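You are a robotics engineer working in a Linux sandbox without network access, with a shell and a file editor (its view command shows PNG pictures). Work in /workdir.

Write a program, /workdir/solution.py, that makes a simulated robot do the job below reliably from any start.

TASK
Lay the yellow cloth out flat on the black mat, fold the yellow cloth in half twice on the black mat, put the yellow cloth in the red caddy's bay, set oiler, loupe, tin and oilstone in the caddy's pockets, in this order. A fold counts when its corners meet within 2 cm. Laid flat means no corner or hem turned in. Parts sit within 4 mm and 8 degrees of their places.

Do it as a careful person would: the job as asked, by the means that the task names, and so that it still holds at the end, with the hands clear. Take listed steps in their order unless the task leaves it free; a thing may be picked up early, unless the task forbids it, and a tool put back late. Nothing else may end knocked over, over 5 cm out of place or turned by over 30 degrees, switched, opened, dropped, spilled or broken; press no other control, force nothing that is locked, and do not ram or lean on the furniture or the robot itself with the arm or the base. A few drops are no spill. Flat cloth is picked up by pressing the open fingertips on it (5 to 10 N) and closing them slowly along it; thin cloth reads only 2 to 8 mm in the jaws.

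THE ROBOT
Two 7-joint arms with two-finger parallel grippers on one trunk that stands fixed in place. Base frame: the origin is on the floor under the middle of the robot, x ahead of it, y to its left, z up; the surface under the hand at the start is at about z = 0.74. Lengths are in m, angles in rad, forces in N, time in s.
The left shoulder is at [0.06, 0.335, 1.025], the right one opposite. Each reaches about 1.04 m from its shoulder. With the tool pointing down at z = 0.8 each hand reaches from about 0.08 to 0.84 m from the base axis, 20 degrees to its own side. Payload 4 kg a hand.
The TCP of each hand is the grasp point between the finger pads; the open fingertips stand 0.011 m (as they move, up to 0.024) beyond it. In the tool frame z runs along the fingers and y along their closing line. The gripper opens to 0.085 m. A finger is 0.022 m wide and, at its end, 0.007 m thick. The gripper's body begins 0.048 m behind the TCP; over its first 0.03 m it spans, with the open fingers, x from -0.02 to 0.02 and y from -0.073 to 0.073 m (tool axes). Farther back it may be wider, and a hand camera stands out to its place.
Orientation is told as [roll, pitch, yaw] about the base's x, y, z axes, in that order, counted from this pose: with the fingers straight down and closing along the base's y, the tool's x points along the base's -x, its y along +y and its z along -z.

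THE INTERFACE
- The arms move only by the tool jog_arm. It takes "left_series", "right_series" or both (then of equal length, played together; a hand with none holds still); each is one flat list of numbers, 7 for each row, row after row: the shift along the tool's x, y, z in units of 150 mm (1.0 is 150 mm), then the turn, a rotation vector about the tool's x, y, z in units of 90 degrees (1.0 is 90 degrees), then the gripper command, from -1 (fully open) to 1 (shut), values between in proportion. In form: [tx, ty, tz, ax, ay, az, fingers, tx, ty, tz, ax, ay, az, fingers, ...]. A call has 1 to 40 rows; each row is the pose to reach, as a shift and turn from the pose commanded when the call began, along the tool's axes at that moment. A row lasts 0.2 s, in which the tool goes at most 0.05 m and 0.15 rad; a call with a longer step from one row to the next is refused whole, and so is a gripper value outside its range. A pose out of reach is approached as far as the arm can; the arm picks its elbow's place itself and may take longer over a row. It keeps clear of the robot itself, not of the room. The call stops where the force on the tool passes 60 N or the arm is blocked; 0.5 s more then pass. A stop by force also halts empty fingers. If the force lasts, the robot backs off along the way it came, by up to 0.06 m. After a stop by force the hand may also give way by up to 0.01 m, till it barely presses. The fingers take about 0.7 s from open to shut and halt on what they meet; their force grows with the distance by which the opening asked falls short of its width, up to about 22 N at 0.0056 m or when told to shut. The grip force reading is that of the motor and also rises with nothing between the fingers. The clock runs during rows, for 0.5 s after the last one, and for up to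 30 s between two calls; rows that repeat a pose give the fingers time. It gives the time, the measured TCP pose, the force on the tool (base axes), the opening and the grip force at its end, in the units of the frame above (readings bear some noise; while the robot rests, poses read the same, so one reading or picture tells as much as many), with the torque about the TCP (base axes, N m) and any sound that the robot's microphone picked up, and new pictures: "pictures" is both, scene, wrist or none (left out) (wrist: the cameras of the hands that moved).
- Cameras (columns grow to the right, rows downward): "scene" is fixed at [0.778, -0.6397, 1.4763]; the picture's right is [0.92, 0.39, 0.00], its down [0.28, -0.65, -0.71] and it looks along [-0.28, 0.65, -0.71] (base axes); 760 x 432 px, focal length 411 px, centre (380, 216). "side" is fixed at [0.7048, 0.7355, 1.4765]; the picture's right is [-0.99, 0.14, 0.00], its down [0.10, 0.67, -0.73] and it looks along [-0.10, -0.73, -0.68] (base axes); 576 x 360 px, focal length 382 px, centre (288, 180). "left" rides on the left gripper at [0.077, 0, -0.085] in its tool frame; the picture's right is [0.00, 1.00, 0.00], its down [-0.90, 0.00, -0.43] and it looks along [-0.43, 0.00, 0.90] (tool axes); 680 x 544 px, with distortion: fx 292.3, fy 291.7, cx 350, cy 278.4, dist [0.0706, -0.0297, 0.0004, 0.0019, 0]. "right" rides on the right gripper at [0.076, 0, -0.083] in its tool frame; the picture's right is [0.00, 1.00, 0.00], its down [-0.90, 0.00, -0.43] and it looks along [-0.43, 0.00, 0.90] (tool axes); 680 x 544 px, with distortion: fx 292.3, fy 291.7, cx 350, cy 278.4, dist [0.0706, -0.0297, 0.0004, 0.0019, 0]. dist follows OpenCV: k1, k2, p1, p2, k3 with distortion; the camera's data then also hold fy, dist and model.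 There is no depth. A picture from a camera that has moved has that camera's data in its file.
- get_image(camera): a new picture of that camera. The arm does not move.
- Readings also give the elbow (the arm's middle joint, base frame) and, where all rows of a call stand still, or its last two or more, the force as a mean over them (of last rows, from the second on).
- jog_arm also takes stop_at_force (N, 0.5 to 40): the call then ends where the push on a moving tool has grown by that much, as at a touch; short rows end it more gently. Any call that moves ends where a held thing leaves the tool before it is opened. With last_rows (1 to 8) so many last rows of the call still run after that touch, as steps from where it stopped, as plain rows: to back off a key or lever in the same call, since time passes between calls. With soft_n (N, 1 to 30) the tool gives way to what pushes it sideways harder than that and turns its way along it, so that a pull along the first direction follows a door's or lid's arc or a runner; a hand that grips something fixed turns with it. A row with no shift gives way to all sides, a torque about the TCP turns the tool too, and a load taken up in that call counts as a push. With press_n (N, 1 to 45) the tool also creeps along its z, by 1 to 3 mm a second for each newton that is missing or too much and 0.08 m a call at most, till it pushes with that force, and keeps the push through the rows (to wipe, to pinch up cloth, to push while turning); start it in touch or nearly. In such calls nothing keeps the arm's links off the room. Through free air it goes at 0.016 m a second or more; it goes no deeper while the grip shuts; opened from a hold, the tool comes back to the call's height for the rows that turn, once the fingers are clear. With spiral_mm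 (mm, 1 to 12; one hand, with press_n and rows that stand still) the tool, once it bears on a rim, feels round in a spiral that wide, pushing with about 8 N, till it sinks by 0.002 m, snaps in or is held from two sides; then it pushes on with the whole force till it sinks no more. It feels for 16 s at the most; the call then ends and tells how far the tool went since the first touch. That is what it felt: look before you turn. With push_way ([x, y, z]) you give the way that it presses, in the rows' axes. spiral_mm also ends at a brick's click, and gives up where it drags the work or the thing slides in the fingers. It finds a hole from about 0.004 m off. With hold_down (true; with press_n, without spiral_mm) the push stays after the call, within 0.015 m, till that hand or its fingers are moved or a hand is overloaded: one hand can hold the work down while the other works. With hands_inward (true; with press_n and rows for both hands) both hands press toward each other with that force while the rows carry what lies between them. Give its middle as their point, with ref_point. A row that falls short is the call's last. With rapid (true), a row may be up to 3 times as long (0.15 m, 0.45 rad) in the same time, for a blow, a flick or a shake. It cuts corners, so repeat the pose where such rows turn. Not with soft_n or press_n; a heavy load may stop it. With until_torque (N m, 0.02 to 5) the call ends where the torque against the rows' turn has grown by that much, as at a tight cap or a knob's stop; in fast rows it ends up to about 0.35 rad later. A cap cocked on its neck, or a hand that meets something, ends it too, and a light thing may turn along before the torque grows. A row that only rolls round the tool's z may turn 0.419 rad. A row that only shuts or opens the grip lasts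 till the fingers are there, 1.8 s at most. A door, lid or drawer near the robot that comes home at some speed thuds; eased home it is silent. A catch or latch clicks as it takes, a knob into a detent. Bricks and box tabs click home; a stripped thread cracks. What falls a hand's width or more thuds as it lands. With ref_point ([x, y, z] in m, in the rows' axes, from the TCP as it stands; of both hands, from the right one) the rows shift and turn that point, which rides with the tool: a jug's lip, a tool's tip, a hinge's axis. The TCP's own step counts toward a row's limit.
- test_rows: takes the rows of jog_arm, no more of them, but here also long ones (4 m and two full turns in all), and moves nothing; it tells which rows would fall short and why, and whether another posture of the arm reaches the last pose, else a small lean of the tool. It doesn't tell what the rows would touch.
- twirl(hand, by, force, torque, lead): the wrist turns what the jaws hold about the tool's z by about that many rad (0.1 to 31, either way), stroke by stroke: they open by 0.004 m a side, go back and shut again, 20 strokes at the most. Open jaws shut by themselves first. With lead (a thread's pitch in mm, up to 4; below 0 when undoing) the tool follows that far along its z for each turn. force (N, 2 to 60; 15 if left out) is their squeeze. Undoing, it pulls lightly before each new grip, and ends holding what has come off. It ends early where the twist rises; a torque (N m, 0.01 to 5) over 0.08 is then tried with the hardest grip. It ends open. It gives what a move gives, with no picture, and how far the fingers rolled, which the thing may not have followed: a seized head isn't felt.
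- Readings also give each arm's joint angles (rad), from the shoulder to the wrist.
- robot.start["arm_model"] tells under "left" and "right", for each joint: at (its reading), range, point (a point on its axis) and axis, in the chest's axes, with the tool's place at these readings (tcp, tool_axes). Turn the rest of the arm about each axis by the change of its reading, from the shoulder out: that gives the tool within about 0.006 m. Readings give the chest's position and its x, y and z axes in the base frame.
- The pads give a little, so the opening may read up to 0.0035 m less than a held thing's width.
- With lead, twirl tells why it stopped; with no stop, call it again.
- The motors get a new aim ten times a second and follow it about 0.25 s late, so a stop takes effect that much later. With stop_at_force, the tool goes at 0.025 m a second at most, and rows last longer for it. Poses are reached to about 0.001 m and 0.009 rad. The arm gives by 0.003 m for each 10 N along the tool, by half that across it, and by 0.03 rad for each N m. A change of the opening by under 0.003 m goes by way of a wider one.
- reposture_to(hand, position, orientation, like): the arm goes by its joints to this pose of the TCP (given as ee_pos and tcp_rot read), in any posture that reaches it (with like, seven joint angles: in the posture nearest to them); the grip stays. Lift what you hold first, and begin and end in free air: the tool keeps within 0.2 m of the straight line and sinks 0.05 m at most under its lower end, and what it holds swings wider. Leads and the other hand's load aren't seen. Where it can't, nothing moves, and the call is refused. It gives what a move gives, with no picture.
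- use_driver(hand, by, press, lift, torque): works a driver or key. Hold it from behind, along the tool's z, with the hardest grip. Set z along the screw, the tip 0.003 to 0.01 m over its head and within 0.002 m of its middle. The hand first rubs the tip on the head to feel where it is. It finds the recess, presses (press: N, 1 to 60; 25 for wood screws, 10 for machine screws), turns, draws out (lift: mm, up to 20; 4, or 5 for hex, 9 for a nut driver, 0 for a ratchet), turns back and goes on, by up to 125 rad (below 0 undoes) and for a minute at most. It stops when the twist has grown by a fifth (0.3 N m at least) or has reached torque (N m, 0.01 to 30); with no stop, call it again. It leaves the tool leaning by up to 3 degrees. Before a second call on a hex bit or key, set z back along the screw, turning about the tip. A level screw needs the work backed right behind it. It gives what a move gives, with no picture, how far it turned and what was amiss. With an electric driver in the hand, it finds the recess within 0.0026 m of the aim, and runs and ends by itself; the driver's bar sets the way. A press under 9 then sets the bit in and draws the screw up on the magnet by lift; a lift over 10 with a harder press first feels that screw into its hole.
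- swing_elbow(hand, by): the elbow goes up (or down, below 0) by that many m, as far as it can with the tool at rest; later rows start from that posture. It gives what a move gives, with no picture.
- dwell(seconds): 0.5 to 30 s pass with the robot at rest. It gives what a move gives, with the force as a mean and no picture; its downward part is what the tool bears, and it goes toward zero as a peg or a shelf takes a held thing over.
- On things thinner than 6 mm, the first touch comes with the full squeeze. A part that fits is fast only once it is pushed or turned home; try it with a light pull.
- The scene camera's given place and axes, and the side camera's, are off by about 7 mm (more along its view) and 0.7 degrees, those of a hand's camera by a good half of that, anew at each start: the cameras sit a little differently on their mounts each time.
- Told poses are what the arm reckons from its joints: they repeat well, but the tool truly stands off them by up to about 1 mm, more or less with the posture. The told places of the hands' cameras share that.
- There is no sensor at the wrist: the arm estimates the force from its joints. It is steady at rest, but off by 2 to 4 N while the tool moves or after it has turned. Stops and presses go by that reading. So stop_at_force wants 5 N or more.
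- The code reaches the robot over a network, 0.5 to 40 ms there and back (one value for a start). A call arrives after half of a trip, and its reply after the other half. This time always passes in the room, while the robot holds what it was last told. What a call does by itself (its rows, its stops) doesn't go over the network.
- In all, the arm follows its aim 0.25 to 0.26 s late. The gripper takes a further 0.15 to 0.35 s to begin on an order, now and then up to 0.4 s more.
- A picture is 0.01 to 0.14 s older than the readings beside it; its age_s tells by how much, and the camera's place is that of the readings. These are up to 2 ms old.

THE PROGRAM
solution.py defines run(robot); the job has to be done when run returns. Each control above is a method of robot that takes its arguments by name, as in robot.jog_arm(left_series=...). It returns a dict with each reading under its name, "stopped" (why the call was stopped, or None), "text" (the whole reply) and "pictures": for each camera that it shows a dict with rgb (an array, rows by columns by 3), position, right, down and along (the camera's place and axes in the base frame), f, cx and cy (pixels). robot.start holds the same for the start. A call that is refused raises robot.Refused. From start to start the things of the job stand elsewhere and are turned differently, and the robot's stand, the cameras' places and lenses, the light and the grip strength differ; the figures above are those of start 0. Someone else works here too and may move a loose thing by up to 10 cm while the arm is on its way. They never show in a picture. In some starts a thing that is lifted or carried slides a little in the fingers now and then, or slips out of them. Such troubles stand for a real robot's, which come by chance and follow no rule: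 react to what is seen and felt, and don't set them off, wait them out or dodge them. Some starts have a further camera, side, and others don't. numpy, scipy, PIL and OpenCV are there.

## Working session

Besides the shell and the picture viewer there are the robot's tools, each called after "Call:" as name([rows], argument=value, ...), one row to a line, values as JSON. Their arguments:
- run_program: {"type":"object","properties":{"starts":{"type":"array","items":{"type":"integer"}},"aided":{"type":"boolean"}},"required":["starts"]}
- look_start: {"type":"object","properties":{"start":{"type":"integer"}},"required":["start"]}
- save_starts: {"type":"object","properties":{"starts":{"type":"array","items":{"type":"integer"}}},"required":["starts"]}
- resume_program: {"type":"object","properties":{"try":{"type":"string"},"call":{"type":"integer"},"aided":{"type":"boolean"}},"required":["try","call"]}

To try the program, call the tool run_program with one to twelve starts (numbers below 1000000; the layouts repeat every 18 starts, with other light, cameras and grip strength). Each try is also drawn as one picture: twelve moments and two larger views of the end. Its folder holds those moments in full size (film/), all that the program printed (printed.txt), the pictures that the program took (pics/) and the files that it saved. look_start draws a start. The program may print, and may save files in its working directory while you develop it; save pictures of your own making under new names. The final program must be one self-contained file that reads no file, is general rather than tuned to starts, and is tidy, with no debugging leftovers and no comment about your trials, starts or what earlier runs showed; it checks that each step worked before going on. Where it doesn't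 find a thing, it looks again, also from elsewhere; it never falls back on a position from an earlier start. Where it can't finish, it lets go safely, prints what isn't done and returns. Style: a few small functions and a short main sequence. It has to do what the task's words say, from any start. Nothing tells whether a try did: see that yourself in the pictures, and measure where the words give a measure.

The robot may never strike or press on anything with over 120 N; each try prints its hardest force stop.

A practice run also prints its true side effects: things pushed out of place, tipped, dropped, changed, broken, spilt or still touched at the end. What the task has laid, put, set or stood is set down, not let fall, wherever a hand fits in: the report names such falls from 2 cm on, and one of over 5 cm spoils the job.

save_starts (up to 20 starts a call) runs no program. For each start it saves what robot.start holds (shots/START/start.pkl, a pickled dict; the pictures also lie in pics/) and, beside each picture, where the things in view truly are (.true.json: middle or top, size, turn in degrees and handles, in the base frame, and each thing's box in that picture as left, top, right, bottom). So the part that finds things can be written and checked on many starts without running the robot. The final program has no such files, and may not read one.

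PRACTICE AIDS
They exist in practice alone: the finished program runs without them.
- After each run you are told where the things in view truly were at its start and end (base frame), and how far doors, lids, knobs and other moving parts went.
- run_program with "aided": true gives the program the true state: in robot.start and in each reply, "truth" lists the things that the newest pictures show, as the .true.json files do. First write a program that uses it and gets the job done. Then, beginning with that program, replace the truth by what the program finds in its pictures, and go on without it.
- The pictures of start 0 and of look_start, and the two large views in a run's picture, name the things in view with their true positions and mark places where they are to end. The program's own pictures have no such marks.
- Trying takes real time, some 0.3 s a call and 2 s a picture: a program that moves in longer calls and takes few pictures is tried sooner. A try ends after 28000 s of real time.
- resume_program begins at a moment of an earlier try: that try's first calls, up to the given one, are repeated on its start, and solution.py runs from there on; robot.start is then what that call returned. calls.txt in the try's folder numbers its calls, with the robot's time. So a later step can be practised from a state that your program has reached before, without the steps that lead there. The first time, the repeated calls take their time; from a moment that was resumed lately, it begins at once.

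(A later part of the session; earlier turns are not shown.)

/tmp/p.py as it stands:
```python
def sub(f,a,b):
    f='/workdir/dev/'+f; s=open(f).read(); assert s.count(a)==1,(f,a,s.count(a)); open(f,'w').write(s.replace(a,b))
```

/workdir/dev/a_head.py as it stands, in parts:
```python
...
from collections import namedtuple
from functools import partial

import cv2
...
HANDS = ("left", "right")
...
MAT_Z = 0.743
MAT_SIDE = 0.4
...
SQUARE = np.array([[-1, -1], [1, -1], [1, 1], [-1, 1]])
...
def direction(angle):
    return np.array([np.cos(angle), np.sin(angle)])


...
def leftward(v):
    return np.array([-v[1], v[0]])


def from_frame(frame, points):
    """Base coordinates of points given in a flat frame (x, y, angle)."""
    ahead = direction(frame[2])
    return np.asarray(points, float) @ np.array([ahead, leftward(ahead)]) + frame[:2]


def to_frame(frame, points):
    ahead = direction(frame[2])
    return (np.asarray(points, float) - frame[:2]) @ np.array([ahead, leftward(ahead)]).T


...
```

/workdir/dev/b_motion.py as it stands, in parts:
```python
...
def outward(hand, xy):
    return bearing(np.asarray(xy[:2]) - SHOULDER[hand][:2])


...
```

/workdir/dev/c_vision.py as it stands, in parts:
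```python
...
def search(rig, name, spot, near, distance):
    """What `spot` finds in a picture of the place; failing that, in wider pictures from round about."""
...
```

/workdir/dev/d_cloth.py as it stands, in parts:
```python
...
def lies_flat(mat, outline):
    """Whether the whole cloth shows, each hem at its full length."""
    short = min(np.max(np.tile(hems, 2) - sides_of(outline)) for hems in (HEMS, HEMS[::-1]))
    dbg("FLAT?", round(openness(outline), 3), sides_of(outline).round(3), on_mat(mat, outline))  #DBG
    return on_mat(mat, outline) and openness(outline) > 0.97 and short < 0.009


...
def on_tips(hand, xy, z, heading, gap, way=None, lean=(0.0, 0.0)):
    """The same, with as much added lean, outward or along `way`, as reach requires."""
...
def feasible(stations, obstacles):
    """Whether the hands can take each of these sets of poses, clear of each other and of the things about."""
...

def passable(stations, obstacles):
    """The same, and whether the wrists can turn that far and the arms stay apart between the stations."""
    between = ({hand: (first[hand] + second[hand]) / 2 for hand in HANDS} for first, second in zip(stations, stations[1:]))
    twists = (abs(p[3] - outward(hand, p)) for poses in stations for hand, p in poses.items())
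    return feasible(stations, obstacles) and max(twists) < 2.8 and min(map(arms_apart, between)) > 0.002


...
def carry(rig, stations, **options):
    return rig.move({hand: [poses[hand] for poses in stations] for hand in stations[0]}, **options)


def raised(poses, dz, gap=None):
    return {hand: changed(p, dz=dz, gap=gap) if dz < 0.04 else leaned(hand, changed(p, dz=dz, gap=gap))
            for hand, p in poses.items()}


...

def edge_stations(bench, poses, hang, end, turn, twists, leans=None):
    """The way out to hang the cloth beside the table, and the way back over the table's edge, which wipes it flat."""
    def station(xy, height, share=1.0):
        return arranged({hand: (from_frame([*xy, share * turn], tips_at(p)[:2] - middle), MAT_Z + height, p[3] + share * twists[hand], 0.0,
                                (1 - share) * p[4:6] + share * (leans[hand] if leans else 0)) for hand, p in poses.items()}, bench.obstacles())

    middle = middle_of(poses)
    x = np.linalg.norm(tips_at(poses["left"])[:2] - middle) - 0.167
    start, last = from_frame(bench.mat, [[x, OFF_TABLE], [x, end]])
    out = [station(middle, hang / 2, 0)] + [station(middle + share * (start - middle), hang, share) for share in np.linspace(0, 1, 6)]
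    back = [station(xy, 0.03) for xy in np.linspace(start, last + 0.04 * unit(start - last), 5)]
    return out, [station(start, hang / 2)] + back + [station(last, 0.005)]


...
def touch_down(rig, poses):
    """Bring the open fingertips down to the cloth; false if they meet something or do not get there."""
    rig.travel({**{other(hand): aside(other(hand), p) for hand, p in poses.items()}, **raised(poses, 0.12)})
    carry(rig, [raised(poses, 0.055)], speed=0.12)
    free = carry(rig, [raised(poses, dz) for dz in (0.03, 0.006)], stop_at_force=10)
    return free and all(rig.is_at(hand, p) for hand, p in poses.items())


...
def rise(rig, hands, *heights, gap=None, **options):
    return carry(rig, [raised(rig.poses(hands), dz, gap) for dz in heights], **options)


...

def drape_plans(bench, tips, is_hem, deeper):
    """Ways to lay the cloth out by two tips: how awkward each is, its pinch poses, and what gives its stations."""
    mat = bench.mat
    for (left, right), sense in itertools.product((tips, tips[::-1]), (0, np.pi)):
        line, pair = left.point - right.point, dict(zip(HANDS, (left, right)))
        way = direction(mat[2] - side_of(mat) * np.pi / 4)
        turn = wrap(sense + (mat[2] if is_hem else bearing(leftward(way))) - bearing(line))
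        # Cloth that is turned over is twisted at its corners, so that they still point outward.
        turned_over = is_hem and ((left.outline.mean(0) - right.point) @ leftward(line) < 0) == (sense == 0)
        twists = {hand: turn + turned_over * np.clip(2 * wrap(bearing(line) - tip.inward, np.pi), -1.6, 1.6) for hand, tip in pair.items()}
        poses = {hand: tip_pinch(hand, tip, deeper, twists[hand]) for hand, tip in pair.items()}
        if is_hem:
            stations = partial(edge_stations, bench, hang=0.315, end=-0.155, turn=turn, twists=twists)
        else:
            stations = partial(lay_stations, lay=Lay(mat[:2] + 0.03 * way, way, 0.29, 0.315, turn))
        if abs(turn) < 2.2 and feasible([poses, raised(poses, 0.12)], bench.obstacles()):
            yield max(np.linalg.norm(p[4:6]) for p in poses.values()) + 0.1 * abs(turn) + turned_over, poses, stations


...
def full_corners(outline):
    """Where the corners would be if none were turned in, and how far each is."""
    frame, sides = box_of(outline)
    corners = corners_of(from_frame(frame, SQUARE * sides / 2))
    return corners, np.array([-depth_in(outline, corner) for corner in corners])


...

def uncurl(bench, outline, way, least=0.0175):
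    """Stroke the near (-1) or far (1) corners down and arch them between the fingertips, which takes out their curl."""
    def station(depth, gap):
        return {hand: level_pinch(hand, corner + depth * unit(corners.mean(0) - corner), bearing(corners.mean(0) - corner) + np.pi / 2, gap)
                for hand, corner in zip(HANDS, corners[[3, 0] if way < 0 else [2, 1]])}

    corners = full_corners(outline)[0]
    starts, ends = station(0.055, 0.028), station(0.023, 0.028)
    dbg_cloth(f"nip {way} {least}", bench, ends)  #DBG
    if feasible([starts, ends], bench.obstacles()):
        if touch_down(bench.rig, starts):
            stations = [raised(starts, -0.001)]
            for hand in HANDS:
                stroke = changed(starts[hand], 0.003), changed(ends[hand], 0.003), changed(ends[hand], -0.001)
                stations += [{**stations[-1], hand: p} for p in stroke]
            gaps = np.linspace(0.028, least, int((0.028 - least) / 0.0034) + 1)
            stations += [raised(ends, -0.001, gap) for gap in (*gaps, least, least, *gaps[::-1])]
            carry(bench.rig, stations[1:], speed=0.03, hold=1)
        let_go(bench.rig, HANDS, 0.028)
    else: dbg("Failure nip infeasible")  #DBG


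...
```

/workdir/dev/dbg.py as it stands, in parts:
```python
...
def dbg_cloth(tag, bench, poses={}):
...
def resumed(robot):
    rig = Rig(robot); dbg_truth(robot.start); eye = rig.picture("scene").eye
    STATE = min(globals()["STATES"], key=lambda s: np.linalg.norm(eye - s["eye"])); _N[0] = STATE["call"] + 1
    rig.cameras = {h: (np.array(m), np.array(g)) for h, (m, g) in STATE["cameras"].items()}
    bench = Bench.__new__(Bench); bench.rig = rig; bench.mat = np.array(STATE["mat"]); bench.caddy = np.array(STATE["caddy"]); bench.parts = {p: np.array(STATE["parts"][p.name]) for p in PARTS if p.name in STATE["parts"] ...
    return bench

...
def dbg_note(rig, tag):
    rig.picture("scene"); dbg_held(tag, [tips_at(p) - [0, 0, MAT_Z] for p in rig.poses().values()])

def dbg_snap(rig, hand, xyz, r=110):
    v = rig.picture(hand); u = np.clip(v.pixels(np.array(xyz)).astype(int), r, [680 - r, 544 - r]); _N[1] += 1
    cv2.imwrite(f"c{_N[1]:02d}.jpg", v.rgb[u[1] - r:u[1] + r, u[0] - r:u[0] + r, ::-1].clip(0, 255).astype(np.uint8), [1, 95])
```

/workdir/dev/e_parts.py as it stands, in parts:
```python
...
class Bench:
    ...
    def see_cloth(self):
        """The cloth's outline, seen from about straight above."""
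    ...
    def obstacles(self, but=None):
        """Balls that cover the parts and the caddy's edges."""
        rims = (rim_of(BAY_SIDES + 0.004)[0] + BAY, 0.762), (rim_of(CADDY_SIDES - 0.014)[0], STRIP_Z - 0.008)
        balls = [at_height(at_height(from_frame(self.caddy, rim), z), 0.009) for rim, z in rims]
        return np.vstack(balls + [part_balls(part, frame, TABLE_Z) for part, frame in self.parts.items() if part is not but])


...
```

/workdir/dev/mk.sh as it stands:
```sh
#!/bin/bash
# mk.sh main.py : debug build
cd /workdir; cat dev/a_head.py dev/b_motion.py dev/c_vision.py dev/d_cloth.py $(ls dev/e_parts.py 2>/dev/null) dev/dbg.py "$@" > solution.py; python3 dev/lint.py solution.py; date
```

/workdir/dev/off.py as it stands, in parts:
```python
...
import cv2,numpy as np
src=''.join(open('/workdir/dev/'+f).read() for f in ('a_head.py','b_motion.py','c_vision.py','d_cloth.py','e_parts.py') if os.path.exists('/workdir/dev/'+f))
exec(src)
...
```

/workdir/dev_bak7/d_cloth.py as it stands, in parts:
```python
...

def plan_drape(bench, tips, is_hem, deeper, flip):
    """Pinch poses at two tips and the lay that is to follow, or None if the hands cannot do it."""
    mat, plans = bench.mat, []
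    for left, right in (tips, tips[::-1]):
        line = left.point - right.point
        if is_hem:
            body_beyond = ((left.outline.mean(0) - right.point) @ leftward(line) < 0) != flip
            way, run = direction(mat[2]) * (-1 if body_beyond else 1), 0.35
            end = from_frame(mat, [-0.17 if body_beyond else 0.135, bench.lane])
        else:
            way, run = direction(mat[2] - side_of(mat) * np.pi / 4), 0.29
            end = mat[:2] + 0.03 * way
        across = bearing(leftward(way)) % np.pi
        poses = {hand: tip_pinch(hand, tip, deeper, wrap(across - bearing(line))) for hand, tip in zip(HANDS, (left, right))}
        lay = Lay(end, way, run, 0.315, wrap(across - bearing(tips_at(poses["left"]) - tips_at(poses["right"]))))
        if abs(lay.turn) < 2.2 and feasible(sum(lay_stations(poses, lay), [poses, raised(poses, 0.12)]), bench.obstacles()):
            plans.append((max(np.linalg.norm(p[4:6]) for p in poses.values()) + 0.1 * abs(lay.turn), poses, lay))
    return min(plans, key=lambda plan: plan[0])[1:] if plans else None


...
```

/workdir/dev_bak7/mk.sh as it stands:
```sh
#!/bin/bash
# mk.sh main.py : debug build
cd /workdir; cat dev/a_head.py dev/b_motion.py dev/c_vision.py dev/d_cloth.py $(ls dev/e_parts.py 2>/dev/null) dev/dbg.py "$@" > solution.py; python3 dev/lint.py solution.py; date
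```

View /tmp/m.png

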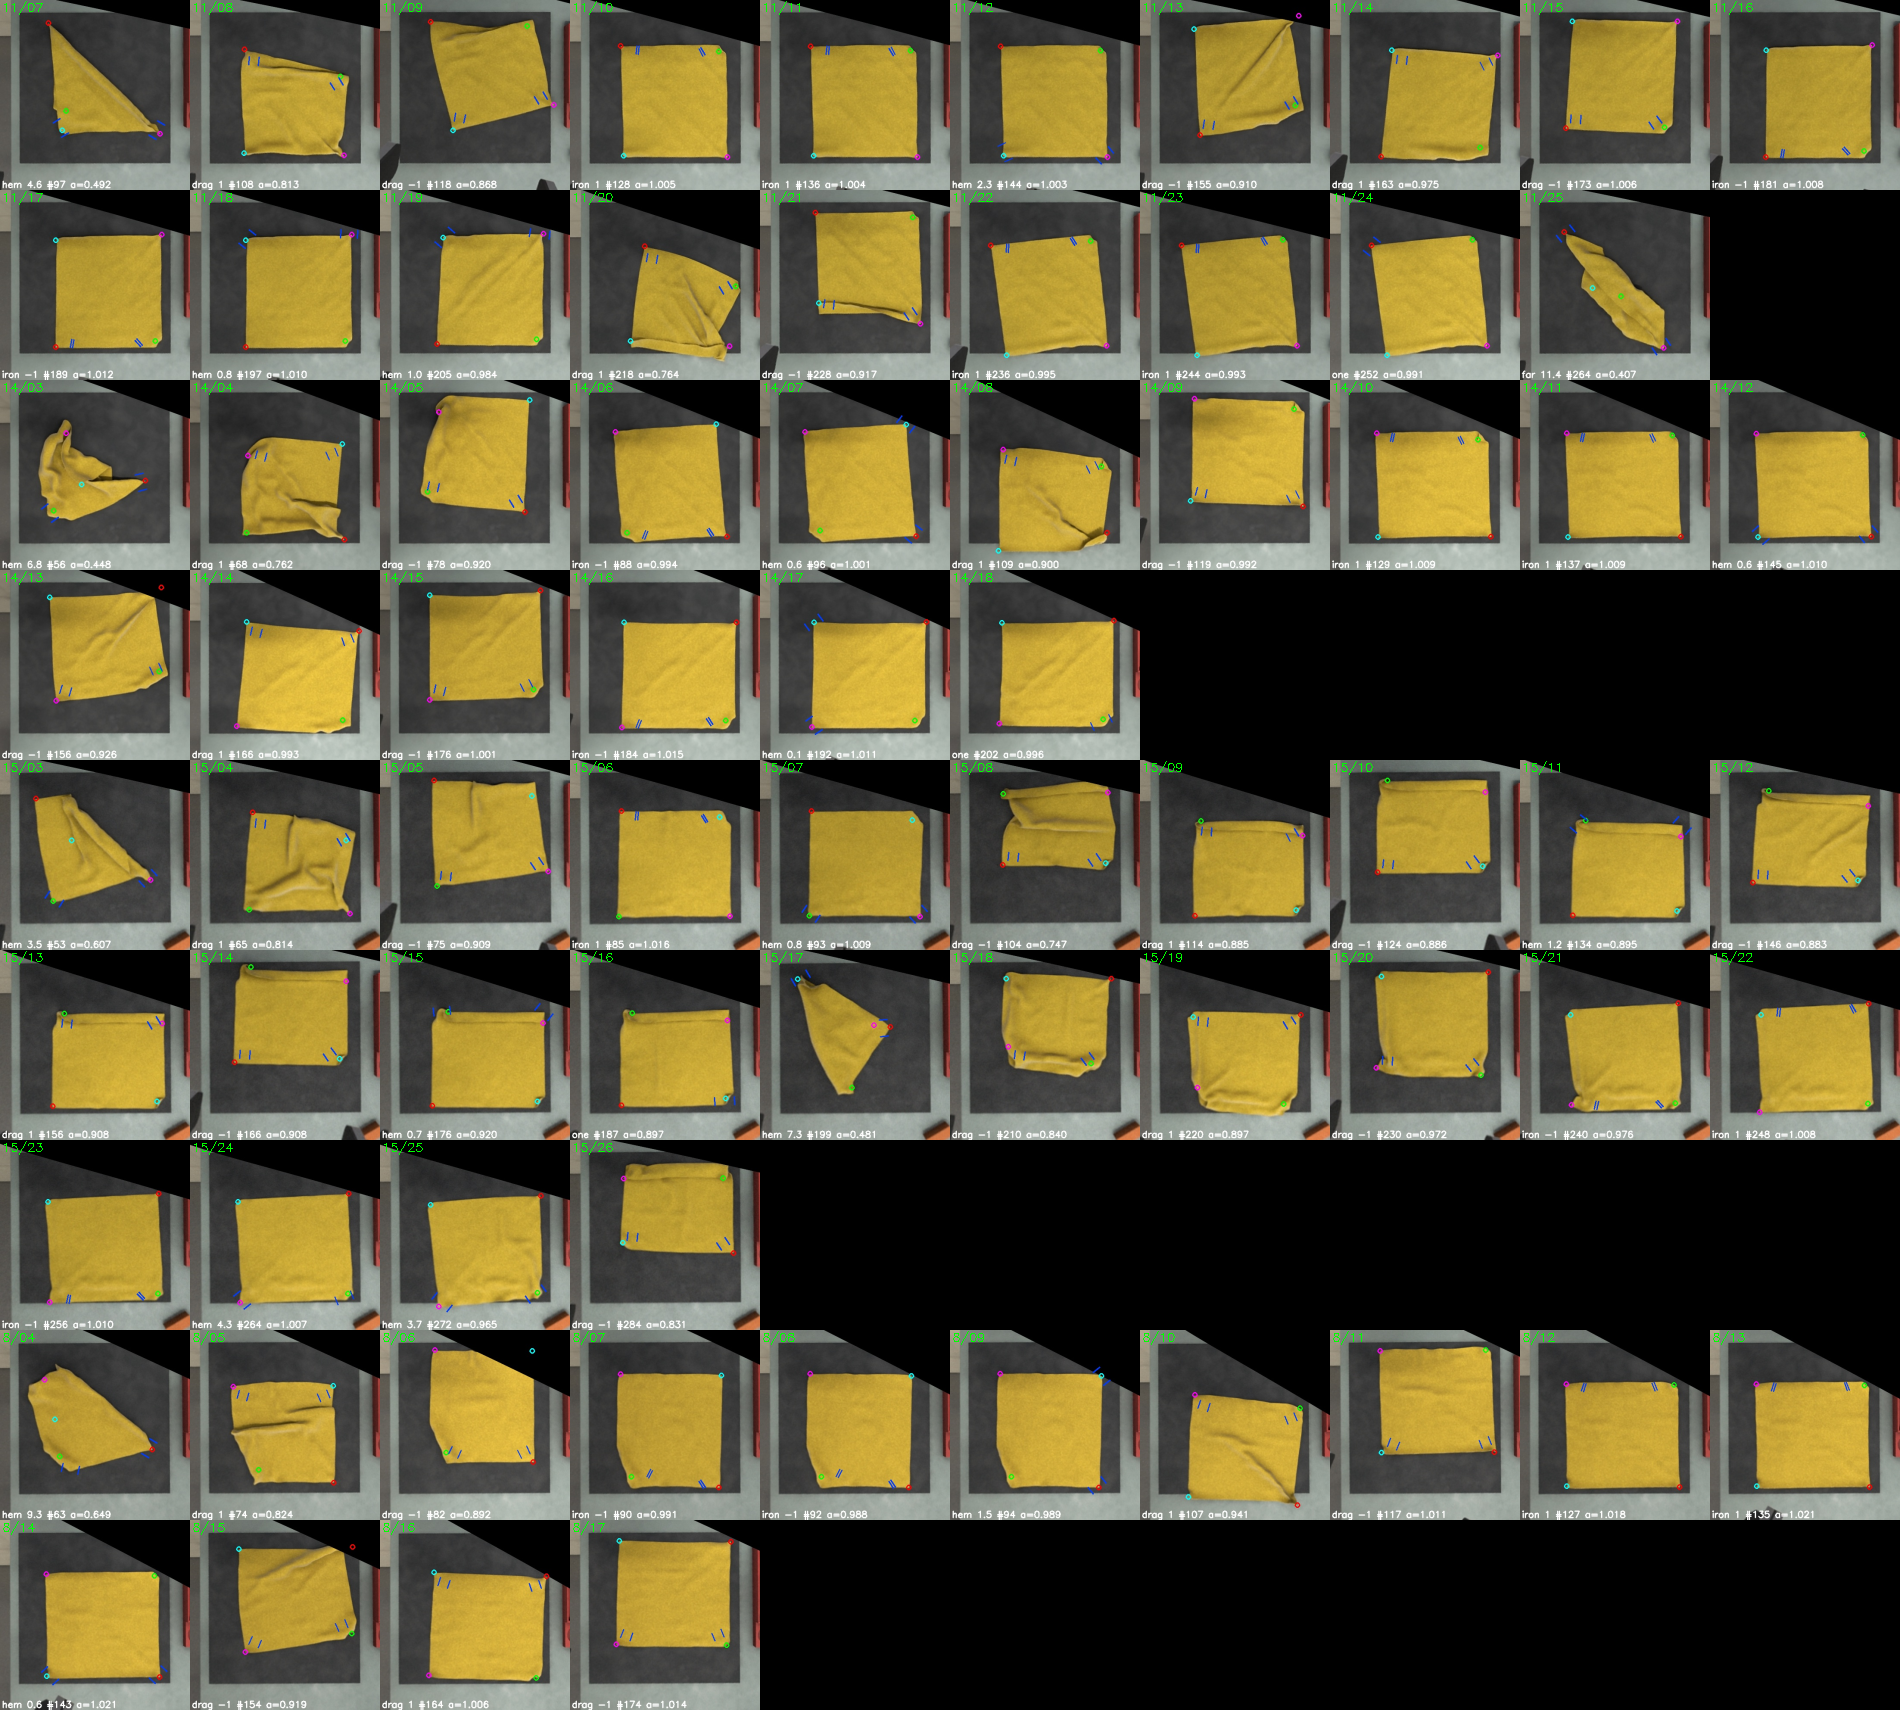

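```bash
cd /workdir; cat dev/res.py dev/e37.py dev/e41.py; python3 - <<'E'
exec(open('/tmp/p.py').read())
import re
new=open('/workdir/dev/d_cloth.py').read(); old=open('/workdir/dev_bak7/d_cloth.py').read()
def fn(s,name):
    return re.search(r'^def %s\(.*?(?=^def |^# ---)'%name,s,re.S|re.M)[0]
new=new.replace(fn(new,'drape_plans'),fn(old,'plan_drape')).replace(fn(new,'drape'),fn(old,'drape')).replace(fn(new,'passable'),'').replace(fn(new,'edge_stations'),'')
open('/workdir/dev/d_cloth.py','w').write(new)
sub('a_head.py','from functools import partial\n','')
sub('d_cloth.py','def uncurl(','''def untuck(bench, outline, index):
    """Slide a corner out over the mat's side and back, so that the mat's edge peels out what is tucked under."""
    corners, lacks = full_corners(outline)
    way, side = SQUARE[index]
    over, pair = min(1.4 * lacks[index] + 0.012, 0.06), corners[[3, 0] if way < 0 else [2, 1]]
    spots = [from_frame([*corner, bench.mat[2]], [-0.028 * way, inward * (over + 0.02)]) for corner, inward in zip(pair, (-1, 1))]
    shift = (side * (MAT_SIDE / 2 + over) - to_frame(bench.mat, corners[index])[1]) * leftward(direction(bench.mat[2]))
    starts, ends = ({hand: on_tips(hand, spot + move, MAT_Z, outward(hand, spot), 0.02) for hand, spot in zip(HANDS, spots)} for move in (0, shift))
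    dbg_cloth(f"untuck {index}", bench, starts)  #DBG
    if feasible([starts, ends], bench.obstacles()):
        if touch_down(bench.rig, starts):
            carry(bench.rig, [raised(starts, -0.0005)], speed=0.02, hold=1)
            carry(bench.rig, [raised(ends, -0.0005)], speed=0.05)
            dbg_note(bench.rig, "over"); dbg_snap(bench.rig, HANDS[side < 0], [*(corners[index] + shift), MAT_Z], 130)  #DBG
            carry(bench.rig, [raised(starts, -0.0005)], speed=0.04)
            dbg_note(bench.rig, "back"); dbg_snap(bench.rig, HANDS[side < 0], [*corners[index], MAT_Z], 130)  #DBG
        rise(bench.rig, HANDS, 0.02, 0.12)


def uncurl(''')
E
sed -i 's/HANDS\[side < 0\]/HANDS[int(side < 0)]/' dev/d_cloth.py
cat > dev/e42.py <<'E'

@guarded
def run(robot):
    bench = resumed(robot); bench.lane = -0.025
    for _ in range(2):
        outline = bench.see_cloth()
        if lies_flat(bench.mat, outline): break
        untuck(bench, outline, full_corners(outline)[1].argmax())
    else: bench.see_cloth()
    dbg_cloth("end", bench)
E
cat /tmp/res.py | cut -c1-300; grep -n "^CLOTH" runs/102_start15/log.txt | sed -n 5,7p
```

```text
import sys,re,glob,pickle,json,numpy as np
# res.py TRY@CALL[,TRY@CALL...] [lines] : constants for resumed runs -> /tmp/res.py
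out=[]
for item in sys.argv[1].split(','):
    name,call=item.split('@'); d=f'/workdir/runs/{name}'; call=int(call)
    eye=json.load(open(sorted(glob.glob(d+'/pics/*_scene.json'))[0]))['position']
    m=re.search(r'^STATE (.*)$',open(d+'/log.txt').read(),re.M) or re.search(r'^STATE=(.*)$',open(d+'/solution.py').read(),re.M)
    S=eval(m[1]); P=min((pickle.load(open(f,'rb')) for f in glob.glob(d+'/d*.pkl')),key=lambda p:abs(p['call']-call))
    S['parts']={k:np.round(v,4).tolist() for k,v in P['parts'].items()}; S['cloth']=((P['outline'].min(0)+P['outline'].max(0))/2).round(3).tolist()
    out.append(dict(S,call=call,eye=eye))
open('/tmp/res.py','w').write(f"\nSTATES={out}\n"+'\n'.join(sys.argv[2:])+'\n')

@guarded
def run(robot):
    bench = resumed(robot); rig = bench.rig
    outline = bench.see_cloth()
    if openness(outline) < 0.4 or halve(bench, outline) and fold_over(bench):
        stow(bench)

def snap2(rig, tag):
    dbg_note(rig, "over " + tag); _N[1] += 1; ims = []
    for hand in HANDS:
        v = rig.picture(hand); u = np.clip(v.pixels(tips_at(rig.pose("left"))).astype(int), [300, 130], [380, 414])
        ims.append(v.rgb[u[1] - 130:u[1] + 130, u[0] - 300:u[0] + 300, ::-1].clip(0, 255).astype(np.uint8))
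    cv2.imwrite(f"s{_N[1]:02d}.jpg", np.hstack(ims))

@guarded
def run(robot):
    bench = resumed(robot); rig = bench.rig
    halve(bench, bench.see_cloth())
    free = "left"
    rig.go(free, viewpoint(free, bench.cloth, 0.4, 1.5 * side_of(bench.mat), FULL_GAP))
    outline = spot_cloth(rig.picture(free)); dbg_cloth("strip", bench)
    stand, grip, over = end_over_stations(bench, outline)
    rig.go(free, stand[0][free])
    carry(rig, stand + grip, speed=0.07, hold=3); snap2(rig, "grip")
    carry(rig, over[:2], speed=0.08); snap2(rig, "top")
    carry(rig, over[2:3], speed=0.08); snap2(rig, "third")
    carry(rig, over[3:], speed=0.08); snap2(rig, "down")
    way = direction(bench.mat[2]); poses = rig.poses()
    carry(rig, [{h: changed(p, 0, 0.004 * way * (h == free), 0.011) for h, p in poses.items()}]); snap2(rig, "open")
    p = poses[free]
    rig.go(free, leaned(free, changed(p, 0, 0.035 * way, 0.011)), speed=0.04); snap2(rig, "stroke")
    let_go(rig, HANDS, 0.011)
    bench.see_cloth(); dbg_cloth("end", bench)

STATES=[{'cameras': {'left': [[0.00432, -0.00453, 0.00286, -0.00374, 0.0019, -0.00041], [1.1309900283813477, 1.172160029411316, 1.1658799648284912]], 'right': [[-0.00456, 0.00353, -0.00522, -0.00772, -0.00339, -0.01088], [1.2341200113296509, 1.2760000228881836, 1.2766000032424927]]}, 'mat': [0.71928

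77:CLOTH drag -1 [[0.846, 0.304, 0.745], [0.571, 0.293, 0.755], [0.607, 0.004, 0.748], [0.806, 0.046, 0.744]] 0.9 0.77 hems [0.275, 0.291, 0.203, 0.261] spread 0.384 #75
88:CLOTH iron 1 [[0.766, 0.311, 0.745], [0.491, 0.315, 0.753], [0.488, 0.024, 0.745], [0.75, 0.051, 0.744]] 0.99 0.753 hems [0.275, 0.291, 0.263, 0.26] spread 0.4 #85
100:CLOTH hem 0.8 [[0.766, 0.311, 0.745], [0.493, 0.314, 0.753], [0.488, 0.024, 0.746], [0.742, 0.044, 0.744]] 0.99 0.753 hems [0.273, 0.29, 0.255, 0.268] spread 0.4 #93
```

```bash
cd /workdir; python3 dev/res.py 102_start15@85,102_start14@88,102_start0@216,102_start8@90; dev/mk.sh /tmp/res.py dev/e42.py; sed -n 84,88p runs/102_start15/calls.txt
```

```text
UNDEFINED stand_back in put_cloth_away
unused: ['OFF_TABLE', 'uncurl', 'put_cloth_away', 'set_part', 'STATES']
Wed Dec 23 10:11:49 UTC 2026
84 175.1 s jog_arm
85 175.1 s get_image
86 178.1 s jog_arm
87 180.0 s jog_arm
88 182.5 s jog_arm
```

Call:
resume_program(try="102_start15", call=85, aided=true)

```text
start 15: the program ran to its end; ended at 195 s after 18 calls; force stops 0; side effects: none; picture: runs/105_start15/film.png
truly, at the start (base frame, m): yellow cloth middle [0.35, -0.057, 0.756], its own corners [[0.268, -0.088, 0.741], [0.335, -0.007, 0.741], [0.388, -0.027, 0.777], [0.31, -0.157, 0.742]], 25% lying open; black mat top [0.67, 0.195, 0.743], turned -90.0 degrees; red caddy's bay top [0.732, -0.16, 0.744], turned -90.0 degrees; black loupe middle [0.272, -0.116, 0.76], turned 148.0 degrees; small oiler middle [0.511, -0.274, 0.799], turned -48.0 degrees; marking blue tin middle [0.49, -0.125, 0.756], turned -164.0 degrees; orange oilstone middle [0.419, -0.019, 0.752], turned -60.0 degrees; red caddy middle [0.7, -0.16, 0.755], turned -90.0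 degrees; blue lead middle [0.562, -0.425, 0.746]; blue plug middle [0.682, -0.383, 0.751], turned -90.0 degrees; blue plug middle [0.682, -0.467, 0.751], turned -90.0 degrees
truly, at the end (base frame, m): yellow cloth middle [0.64, 0.15, 0.747], its own corners [[0.76, 0.309, 0.747], [0.531, 0.287, 0.753], [0.504, -0.002, 0.745], [0.768, 0.018, 0.744]], 88% lying open; black mat top [0.67, 0.195, 0.743], turned -90.0 degrees; red caddy's bay top [0.732, -0.16, 0.744], turned -90.0 degrees; black loupe middle [0.271, -0.116, 0.76], turned 148.0 degrees; small oiler middle [0.511, -0.274, 0.799], turned -48.0 degrees; marking blue tin middle [0.49, -0.125, 0.756], turned -164.0 degrees; orange oilstone middle [0.419, -0.019, 0.752], turned -60.0 degrees; red caddy middle [0.7, -0.16, 0.755], turned -90.0 degrees; blue lead middle [0.562, -0.425, 0.746]; blue plug middle [0.682, -0.383, 0.751], turned -90.0 degrees; blue plug middle [0.682, -0.467, 0.751], turned -90.0 degrees
truly, parts that move: door lever turns from 0 (shut) to 40 (open) degrees: -0 at the start, -0 to -0 on the way, -0 at the end
```

```bash
cd /workdir; grep -v "^  #" runs/105*/log.txt | cut -c1-330; cat dev/mont.py; ls runs/105*/
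```

```text
STATE {'cameras': {'left': [[-0.00996, 0.00773, -0.00594, -0.00428, 0.00207, 3e-05], [1.30879, 1.31963, 1.35333]], 'right': [[-0.00195, 0.00313, -0.00324, -0.00538, 0.0043, -0.00467], [1.10187, 1.08413, 1.08506]]}, 'mat': [0.66992, 0.19575, 0.00527], 'caddy': [0.69982, -0.15896, 0.00625]}
FLAT? 1.01 [0.278 0.266 0.277 0.296] True
CLOTH untuck 1 [[0.766, 0.311, 0.745], [0.491, 0.315, 0.753], [0.488, 0.024, 0.745], [0.75, 0.051, 0.744]] 0.99 0.753 hems [0.275, 0.291, 0.263, 0.26] spread 0.4 #88
HELD over [[739, 197, 0], [742, 18, 2]] [[768, 245, 1], [531, 287, 10], [485, -1, 2], [739, -9, -2]]
HELD back [[739, 259, 0], [742, 80, 3]] [[765, 306, 7], [531, 287, 10], [503, -2, 3], [759, 19, 1]]
FLAT? 0.895 [0.266 0.29  0.234 0.291] False
CLOTH untuck 3 [[0.76, 0.309, 0.747], [0.531, 0.287, 0.753], [0.504, -0.002, 0.745], [0.768, 0.018, 0.744]] 0.88 0.769 hems [0.23, 0.29, 0.265, 0.291] spread 0.403 #101
CLOTH end [[0.76, 0.309, 0.747], [0.531, 0.287, 0.753], [0.504, -0.002, 0.745], [0.768, 0.018, 0.744]] 0.88 0.769 hems [0.23, 0.29, 0.265, 0.291] spread 0.403 #103
import sys,cv2,numpy as np,glob
# mont.py out cols width files...
out,cols,w=sys.argv[1],int(sys.argv[2]),int(sys.argv[3])
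ims=[]
for f in sys.argv[4:]:
    im=cv2.imread(f)
    if im is None: continue
    s=w/im.shape[1]
    im=cv2.resize(im,(w,int(im.shape[0]*s)),interpolation=cv2.INTER_AREA if s<1 else cv2.INTER_CUBIC)
    lab=f.replace('runs/','').replace('/pics','').replace('.png','').replace('.jpg','').replace('start','s')
    cv2.putText(im,lab,(4,14),0,0.45,(0,255,0),1)
    ims.append(im)
H=max(i.shape[0] for i in ims)
ims=[np.pad(i,((0,H-i.shape[0]),(0,0),(0,0))) for i in ims]
while len(ims)%cols: ims.append(ims[0]*0)
cv2.imwrite(out,np.vstack([np.hstack(ims[i:i+cols]) for i in range(0,len(ims),cols)]))
c02.jpg
c03.jpg
calls.txt
d01.jpg
d01.pkl
d04.jpg
d04.pkl
d05.jpg
d05.pkl
film
film.png
log.txt
pics
printed.txt
solution.py
```

```bash
cd /workdir; python3 dev/mont.py /tmp/m.png 4 360 runs/105*/{d01,c02,c03,d04}.jpg
```

```text
(no output)
```

View /tmp/m.png

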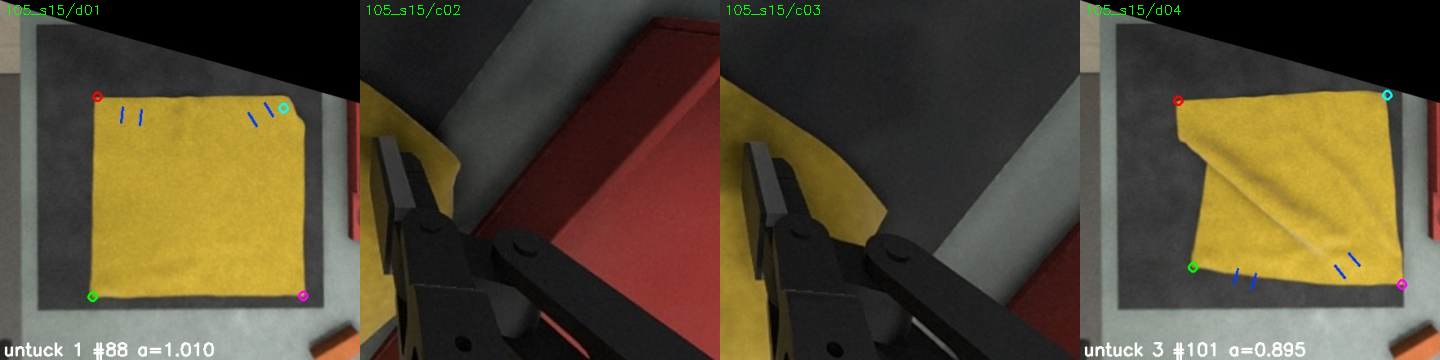

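```bash
cd /workdir; for r in 100 101; do python3 dev/sum.py $r | cut -c1-200; done; grep -n "" runs/102_start2/log.txt | sed -n '/#4[4-9] /,/#6[0-4] /p' | grep -v PAIR | cut -c1-330 | head -30
```

```text
start0 o28 h37 d88 fold199@130 strip<23> stow<27/27> end<21/21>@230 p oile p loup p tin p oils @339
start1 o25 f43 X f43 h33 X o34 f32 f35 h31 ~ SLIP o26 f36 h45 d72 d73 h87 d90 d97 d96 i99 fold199@523 strip<8> stow<11/22> end<9/20>@627 p oile p loup p tin p oils @728
start2 o23 f39 h44 h66 d92 fold198@192 strip<11> stow<14/18> end<7/11>@290 p oile p loup p tin p p oils @461
start3 o25 f47 h52 d77 d87 fold197@180 strip<14> stow<11/15> end<5/11>@287 p oile p loup p tin p oils @405
start5 o24 f32 X f32 h32 d88 d99 i100 fold1100@212 miss#100 strip<13> stow<30/30> end<22/22>@321 p oile p loup p tin p oils @424
start6 o23 f41 h36 d82 d82 i98 i99 h99 d97 d97 fold198@323 strip<32> end<35/35>@398 f28 miss#155 UNWIND UNWIND miss#163 h35 h53 d91 d99 d100 fold199@571 strip<11> stow<14/16> end<5/14>@673 p oile p lo
start8 o28 h36 h44 d85 d96 fold1100@188 strip<10> stow<19/22> end<13/16>@295 p oile p loup ~ p tin p oils @419
start9 o24 h42 d78 d95 d93 fold1100@164 strip<7> stow<25/25> end<10/10>@262 p oile p loup p tin p oils @369
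start10 o25 o27 f30 miss#58 f22 f22 o21 h47 ~ SLIP f34 h40 h71 d89 d99 fold198@438 miss#169 strip<19> stow<21/23> end<23/23>@537 p oile p p loup p tin p oils @696
start12 o22 X o22 o21 h33 d82 d84 h85 X h82 d90 fold198@289 miss#124 UNWIND miss#126 miss#127 Failure row 1 steps farther than a row can; nothing moved Traceback (m @322
start0 o28 h35 ~ SLIP f33 h44 f48 h49 d72 d72 h82 d82 d84 i99 fold198@402 strip<29> stow<27/27> end<9/15>@506 p oile p loup p tin p oils @632
start4 o20 f43 f47 f34 h26 d75 d91 fold198@239 strip<8> stow<16/17> stow<16/17> ~ stow<17/17> end<34/34>@377 o28 miss#177 f28 h48 d82 d96 fold199@504 strip<11> stow<14/14> end<36/36>@610 o27 miss#267 
start7 o26 f52 h57 d79 d80 h89 X h86 X h84 d83 d93 d94 i98 h98 d93 d99 i98 i98 fold198@418 strip<16> stow<16/24> end<15/29>@525 p oile p loup p tin p oils @640
start9 o24 f28 f28 f38 h36 d83 d98 i97 i97 fold197@293 strip<24> stow<24/26> stow<24/26> stow<24/26> stow<24/26> stow<24/26> o27 h39 X h38 f36 h65 miss#259 UNWIND UNWIND d83 d97 i99 fold199@705 strip<
start10 o25 f30 h52 h69 d73 d84 fold198@210 miss#99 strip<27> end<157/157>@286 o26 miss#120 UNWIND o16 o36 h38 d91 fold1100@452 strip<19> stow<50/50> end<42/44>@551 o27 o28 f47 f45 miss#260 UNWIND UNW
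start11 o23 f34 h46 X h49 d77 d92 fold1100@211 strip<9> stow<12/15> stow<12/15> end<15/15>@338 p oile p loup p tin p oils @470
start12 o22 X o22 o19 h45 d75 d76 h86 miss#99 ~ SLIP h25 f38 o41 f41 f48 h67 d82 d95 i99 i99 h99 X h94 d81 d83 d83 h83 d85 d97 i98 i99 o98 TimeoutError: cap @750
start13 o23 f48 f48 ~ SLIP f25 o34 f36 h42 h70 h69 d92 d98 d99 i98 fold198@439 strip<19> stow<30/30> end<29/30>@537 o25 miss#220 o27 miss#228 UNWIND UNWIND o20 f50 h50 h67 TimeoutError: cap @751
start14 o23 o32 f46 h50 h71 d95 fold197@232 strip<6> end<22/23>@307 f27 miss#121 UNWIND UNWIND miss#129 f30 f39 h37 h28 h43 f37 h47 X h46 d79 d92 d94 i95 h96 miss#267 ~ SLIP TimeoutError: cap @750
start15 o25 h36 h34 d74 d91 i100 h100 d82 d94 d99 i99 fold199@297 strip<22> stow<26/29> end<34/35>@397 p oile p loup p tin ~ ~ p Failure the oilstone does not sit in its pocket Traceback (most recent 
start16 o24 f31 X f33 miss#56 h36 d83 d93 i100 i100 fold1100@246 strip<7> end<13/21>@319 o26 f28 f54 h44 h46 d85 d88 d98 i98 i98 fold198@589 strip<16> GIVEUP o25 f40 h46 d76 TimeoutError: cap @753
start17 o22 f40 h37 d72 d97 fold1100@172 strip<6> stow<9/14> end<8/11>@264 p oile p loup p tin p oils @376
42:  #44 t=95.7 real=189 {'stop_at_force': 10} | l [0.819, 0.268, 0.774, 0.615, 0.177, 0.134] gap=0.0384 F=[-2.0, -0.7, 2.9] | r [0.716, 0.038, 0.775, 1.596, -0.012, 0.318] gap=0.0384 F=[-1.1, 1.1, 0.4]
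43:  #45 t=106.0 real=223 {'press_n': 9, 'push_way': [-0.26673171536378, 0.005319931928654436, 0.9637561363453775]} | l [0.821, 0.266, 0.769, 0.612, 0.187, 0.129] gap=0.0064 F=[-1.6, -0.3, 9.0] | r [0.718, 0.039, 0.769, 1.597, 0.0, 0.321] gap=0.0008 F=[-1.6, 0.2, 8.9]
44:  #46 t=107.3 real=228  | l [0.82, 0.265, 0.781, 0.611, 0.179, 0.128] gap=0.0032 F=[-0.2, -2.3, 1.5] | r [0.716, 0.039, 0.78, 1.597, -0.006, 0.318] gap=0.0004 F=[-0.2, 1.0, 0.9] stopped in row 3 (right hand): the held thing left the tool; the commanded pose is now the measured one
45:PINCH FAILED
46:  #47 t=108.7 real=231  | l [0.82, 0.265, 0.782, 0.611, 0.179, 0.128] gap=0.0384 F=[-2.0, -1.5, 0.7] | r [0.716, 0.039, 0.782, 1.597, -0.006, 0.318] gap=0.0384 F=[0.3, 1.3, 1.0]
47:  #48 t=110.0 real=233  | l [0.819, 0.265, 0.901, 0.607, 0.257, 0.117] gap=0.0384 F=[-2.2, 0.0, 1.9] | r [0.716, 0.038, 0.9, 1.598, 0.045, 0.349] gap=0.0384 F=[-0.6, -0.4, -0.7]
48:  #49 t=113.7 real=236  | l [0.65, 0.147, 1.112, -0.306, 0.119, -0.036] gap=0.0852 F=[-3.8, 0.4, 0.8] | r [0.45, -0.23, 1.0, 0.257, 0.003, 0.001] gap=0.0852 F=[-1.3, 2.7, -0.8]
49:FLAT? 0.406 [0.346 0.017 0.33  0.068] True
51:CLOTH hem 5.8 [[0.796, 0.284, 0.745], [0.66, 0.163, 0.744], [0.575, 0.028, 0.746], [0.72, 0.023, 0.745]] 0.41 0.773 hems [0.182, 0.16, 0.145, 0.272] spread 0.338 #50
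52:  #51 t=118.2 real=243  | r [0.717, 0.034, 0.888, 1.655, 0.022, 0.387] gap=0.046 F=[-0.3, 1.3, 0.4] | l [0.818, 0.269, 0.887, 0.027, 0.222, 0.001] gap=0.0464 F=[-2.7, -0.4, -0.2]
53:  #52 t=120.1 real=245  | l [0.818, 0.268, 0.822, 0.027, 0.178, 0.001] gap=0.0464 F=[-3.2, -1.3, 0.0] | r [0.715, 0.036, 0.822, 1.654, -0.014, 0.367] gap=0.046 F=[-0.8, 0.9, 0.6]
54:  #53 t=122.6 real=249 {'stop_at_force': 10} | l [0.818, 0.268, 0.772, 0.027, 0.157, 0.002] gap=0.0464 F=[-0.4, -0.5, 0.7] | r [0.716, 0.037, 0.773, 1.651, -0.031, 0.362] gap=0.0456 F=[0.3, 0.0, -0.6]
55:  #54 t=131.0 real=280 {'press_n': 9, 'push_way': [-0.2570810317097735, -5.314673485786089e-05, 0.9663898490311573]} | l [0.818, 0.266, 0.771, 0.021, 0.167, 0.002] gap=0.0028 F=[-1.8, -0.8, 9.5] | r [0.717, 0.037, 0.769, 1.659, -0.03, 0.362] gap=0.0 F=[-3.1, -2.9, 9.2]
56:PINCH FAILED
57:  #55 t=133.4 real=288  | l [0.818, 0.266, 0.771, 0.021, 0.167, 0.002] gap=0.0376 F=[1.8, -0.4, 0.4] | r [0.717, 0.037, 0.77, 1.659, -0.03, 0.362] gap=0.038 F=[-0.1, -0.2, -1.0]
58:  #56 t=135.4 real=294  | l [0.817, 0.267, 0.88, 0.022, 0.22, 0.003] gap=0.0376 F=[2.4, 0.7, 1.0] | r [0.716, 0.037, 0.88, 1.657, 0.024, 0.39] gap=0.038 F=[1.0, -0.4, -0.9]
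59:  #57 t=139.2 real=306  | l [0.653, 0.147, 1.112, -0.306, 0.114, -0.039] gap=0.0852 F=[1.1, 1.3, 0.6] | r [0.45, -0.234, 1.0, 0.255, 0.001, -0.004] gap=0.0852 F=[-0.4, 1.6, -1.3]
60:  #59 t=141.7 real=316  | r [0.449, -0.168, 1.119, 0.398, -0.003, 0.004] gap=0.0852 F=[-1.0, 1.3, -0.5] | l [0.45, 0.2, 1.001, -0.335, 0.002, -0.001] gap=0.0852 F=[0.9, 1.8, 0.8]
61:  #61 t=144.4 real=325  | r [0.372, -0.298, 1.118, 0.126, -0.002, -0.002] gap=0.0852 F=[0.2, 2.9, 0.1] | l [0.449, 0.066, 1.0, -0.609, -0.002, 0.001] gap=0.0852 F=[1.4, 1.5, 1.8]
```

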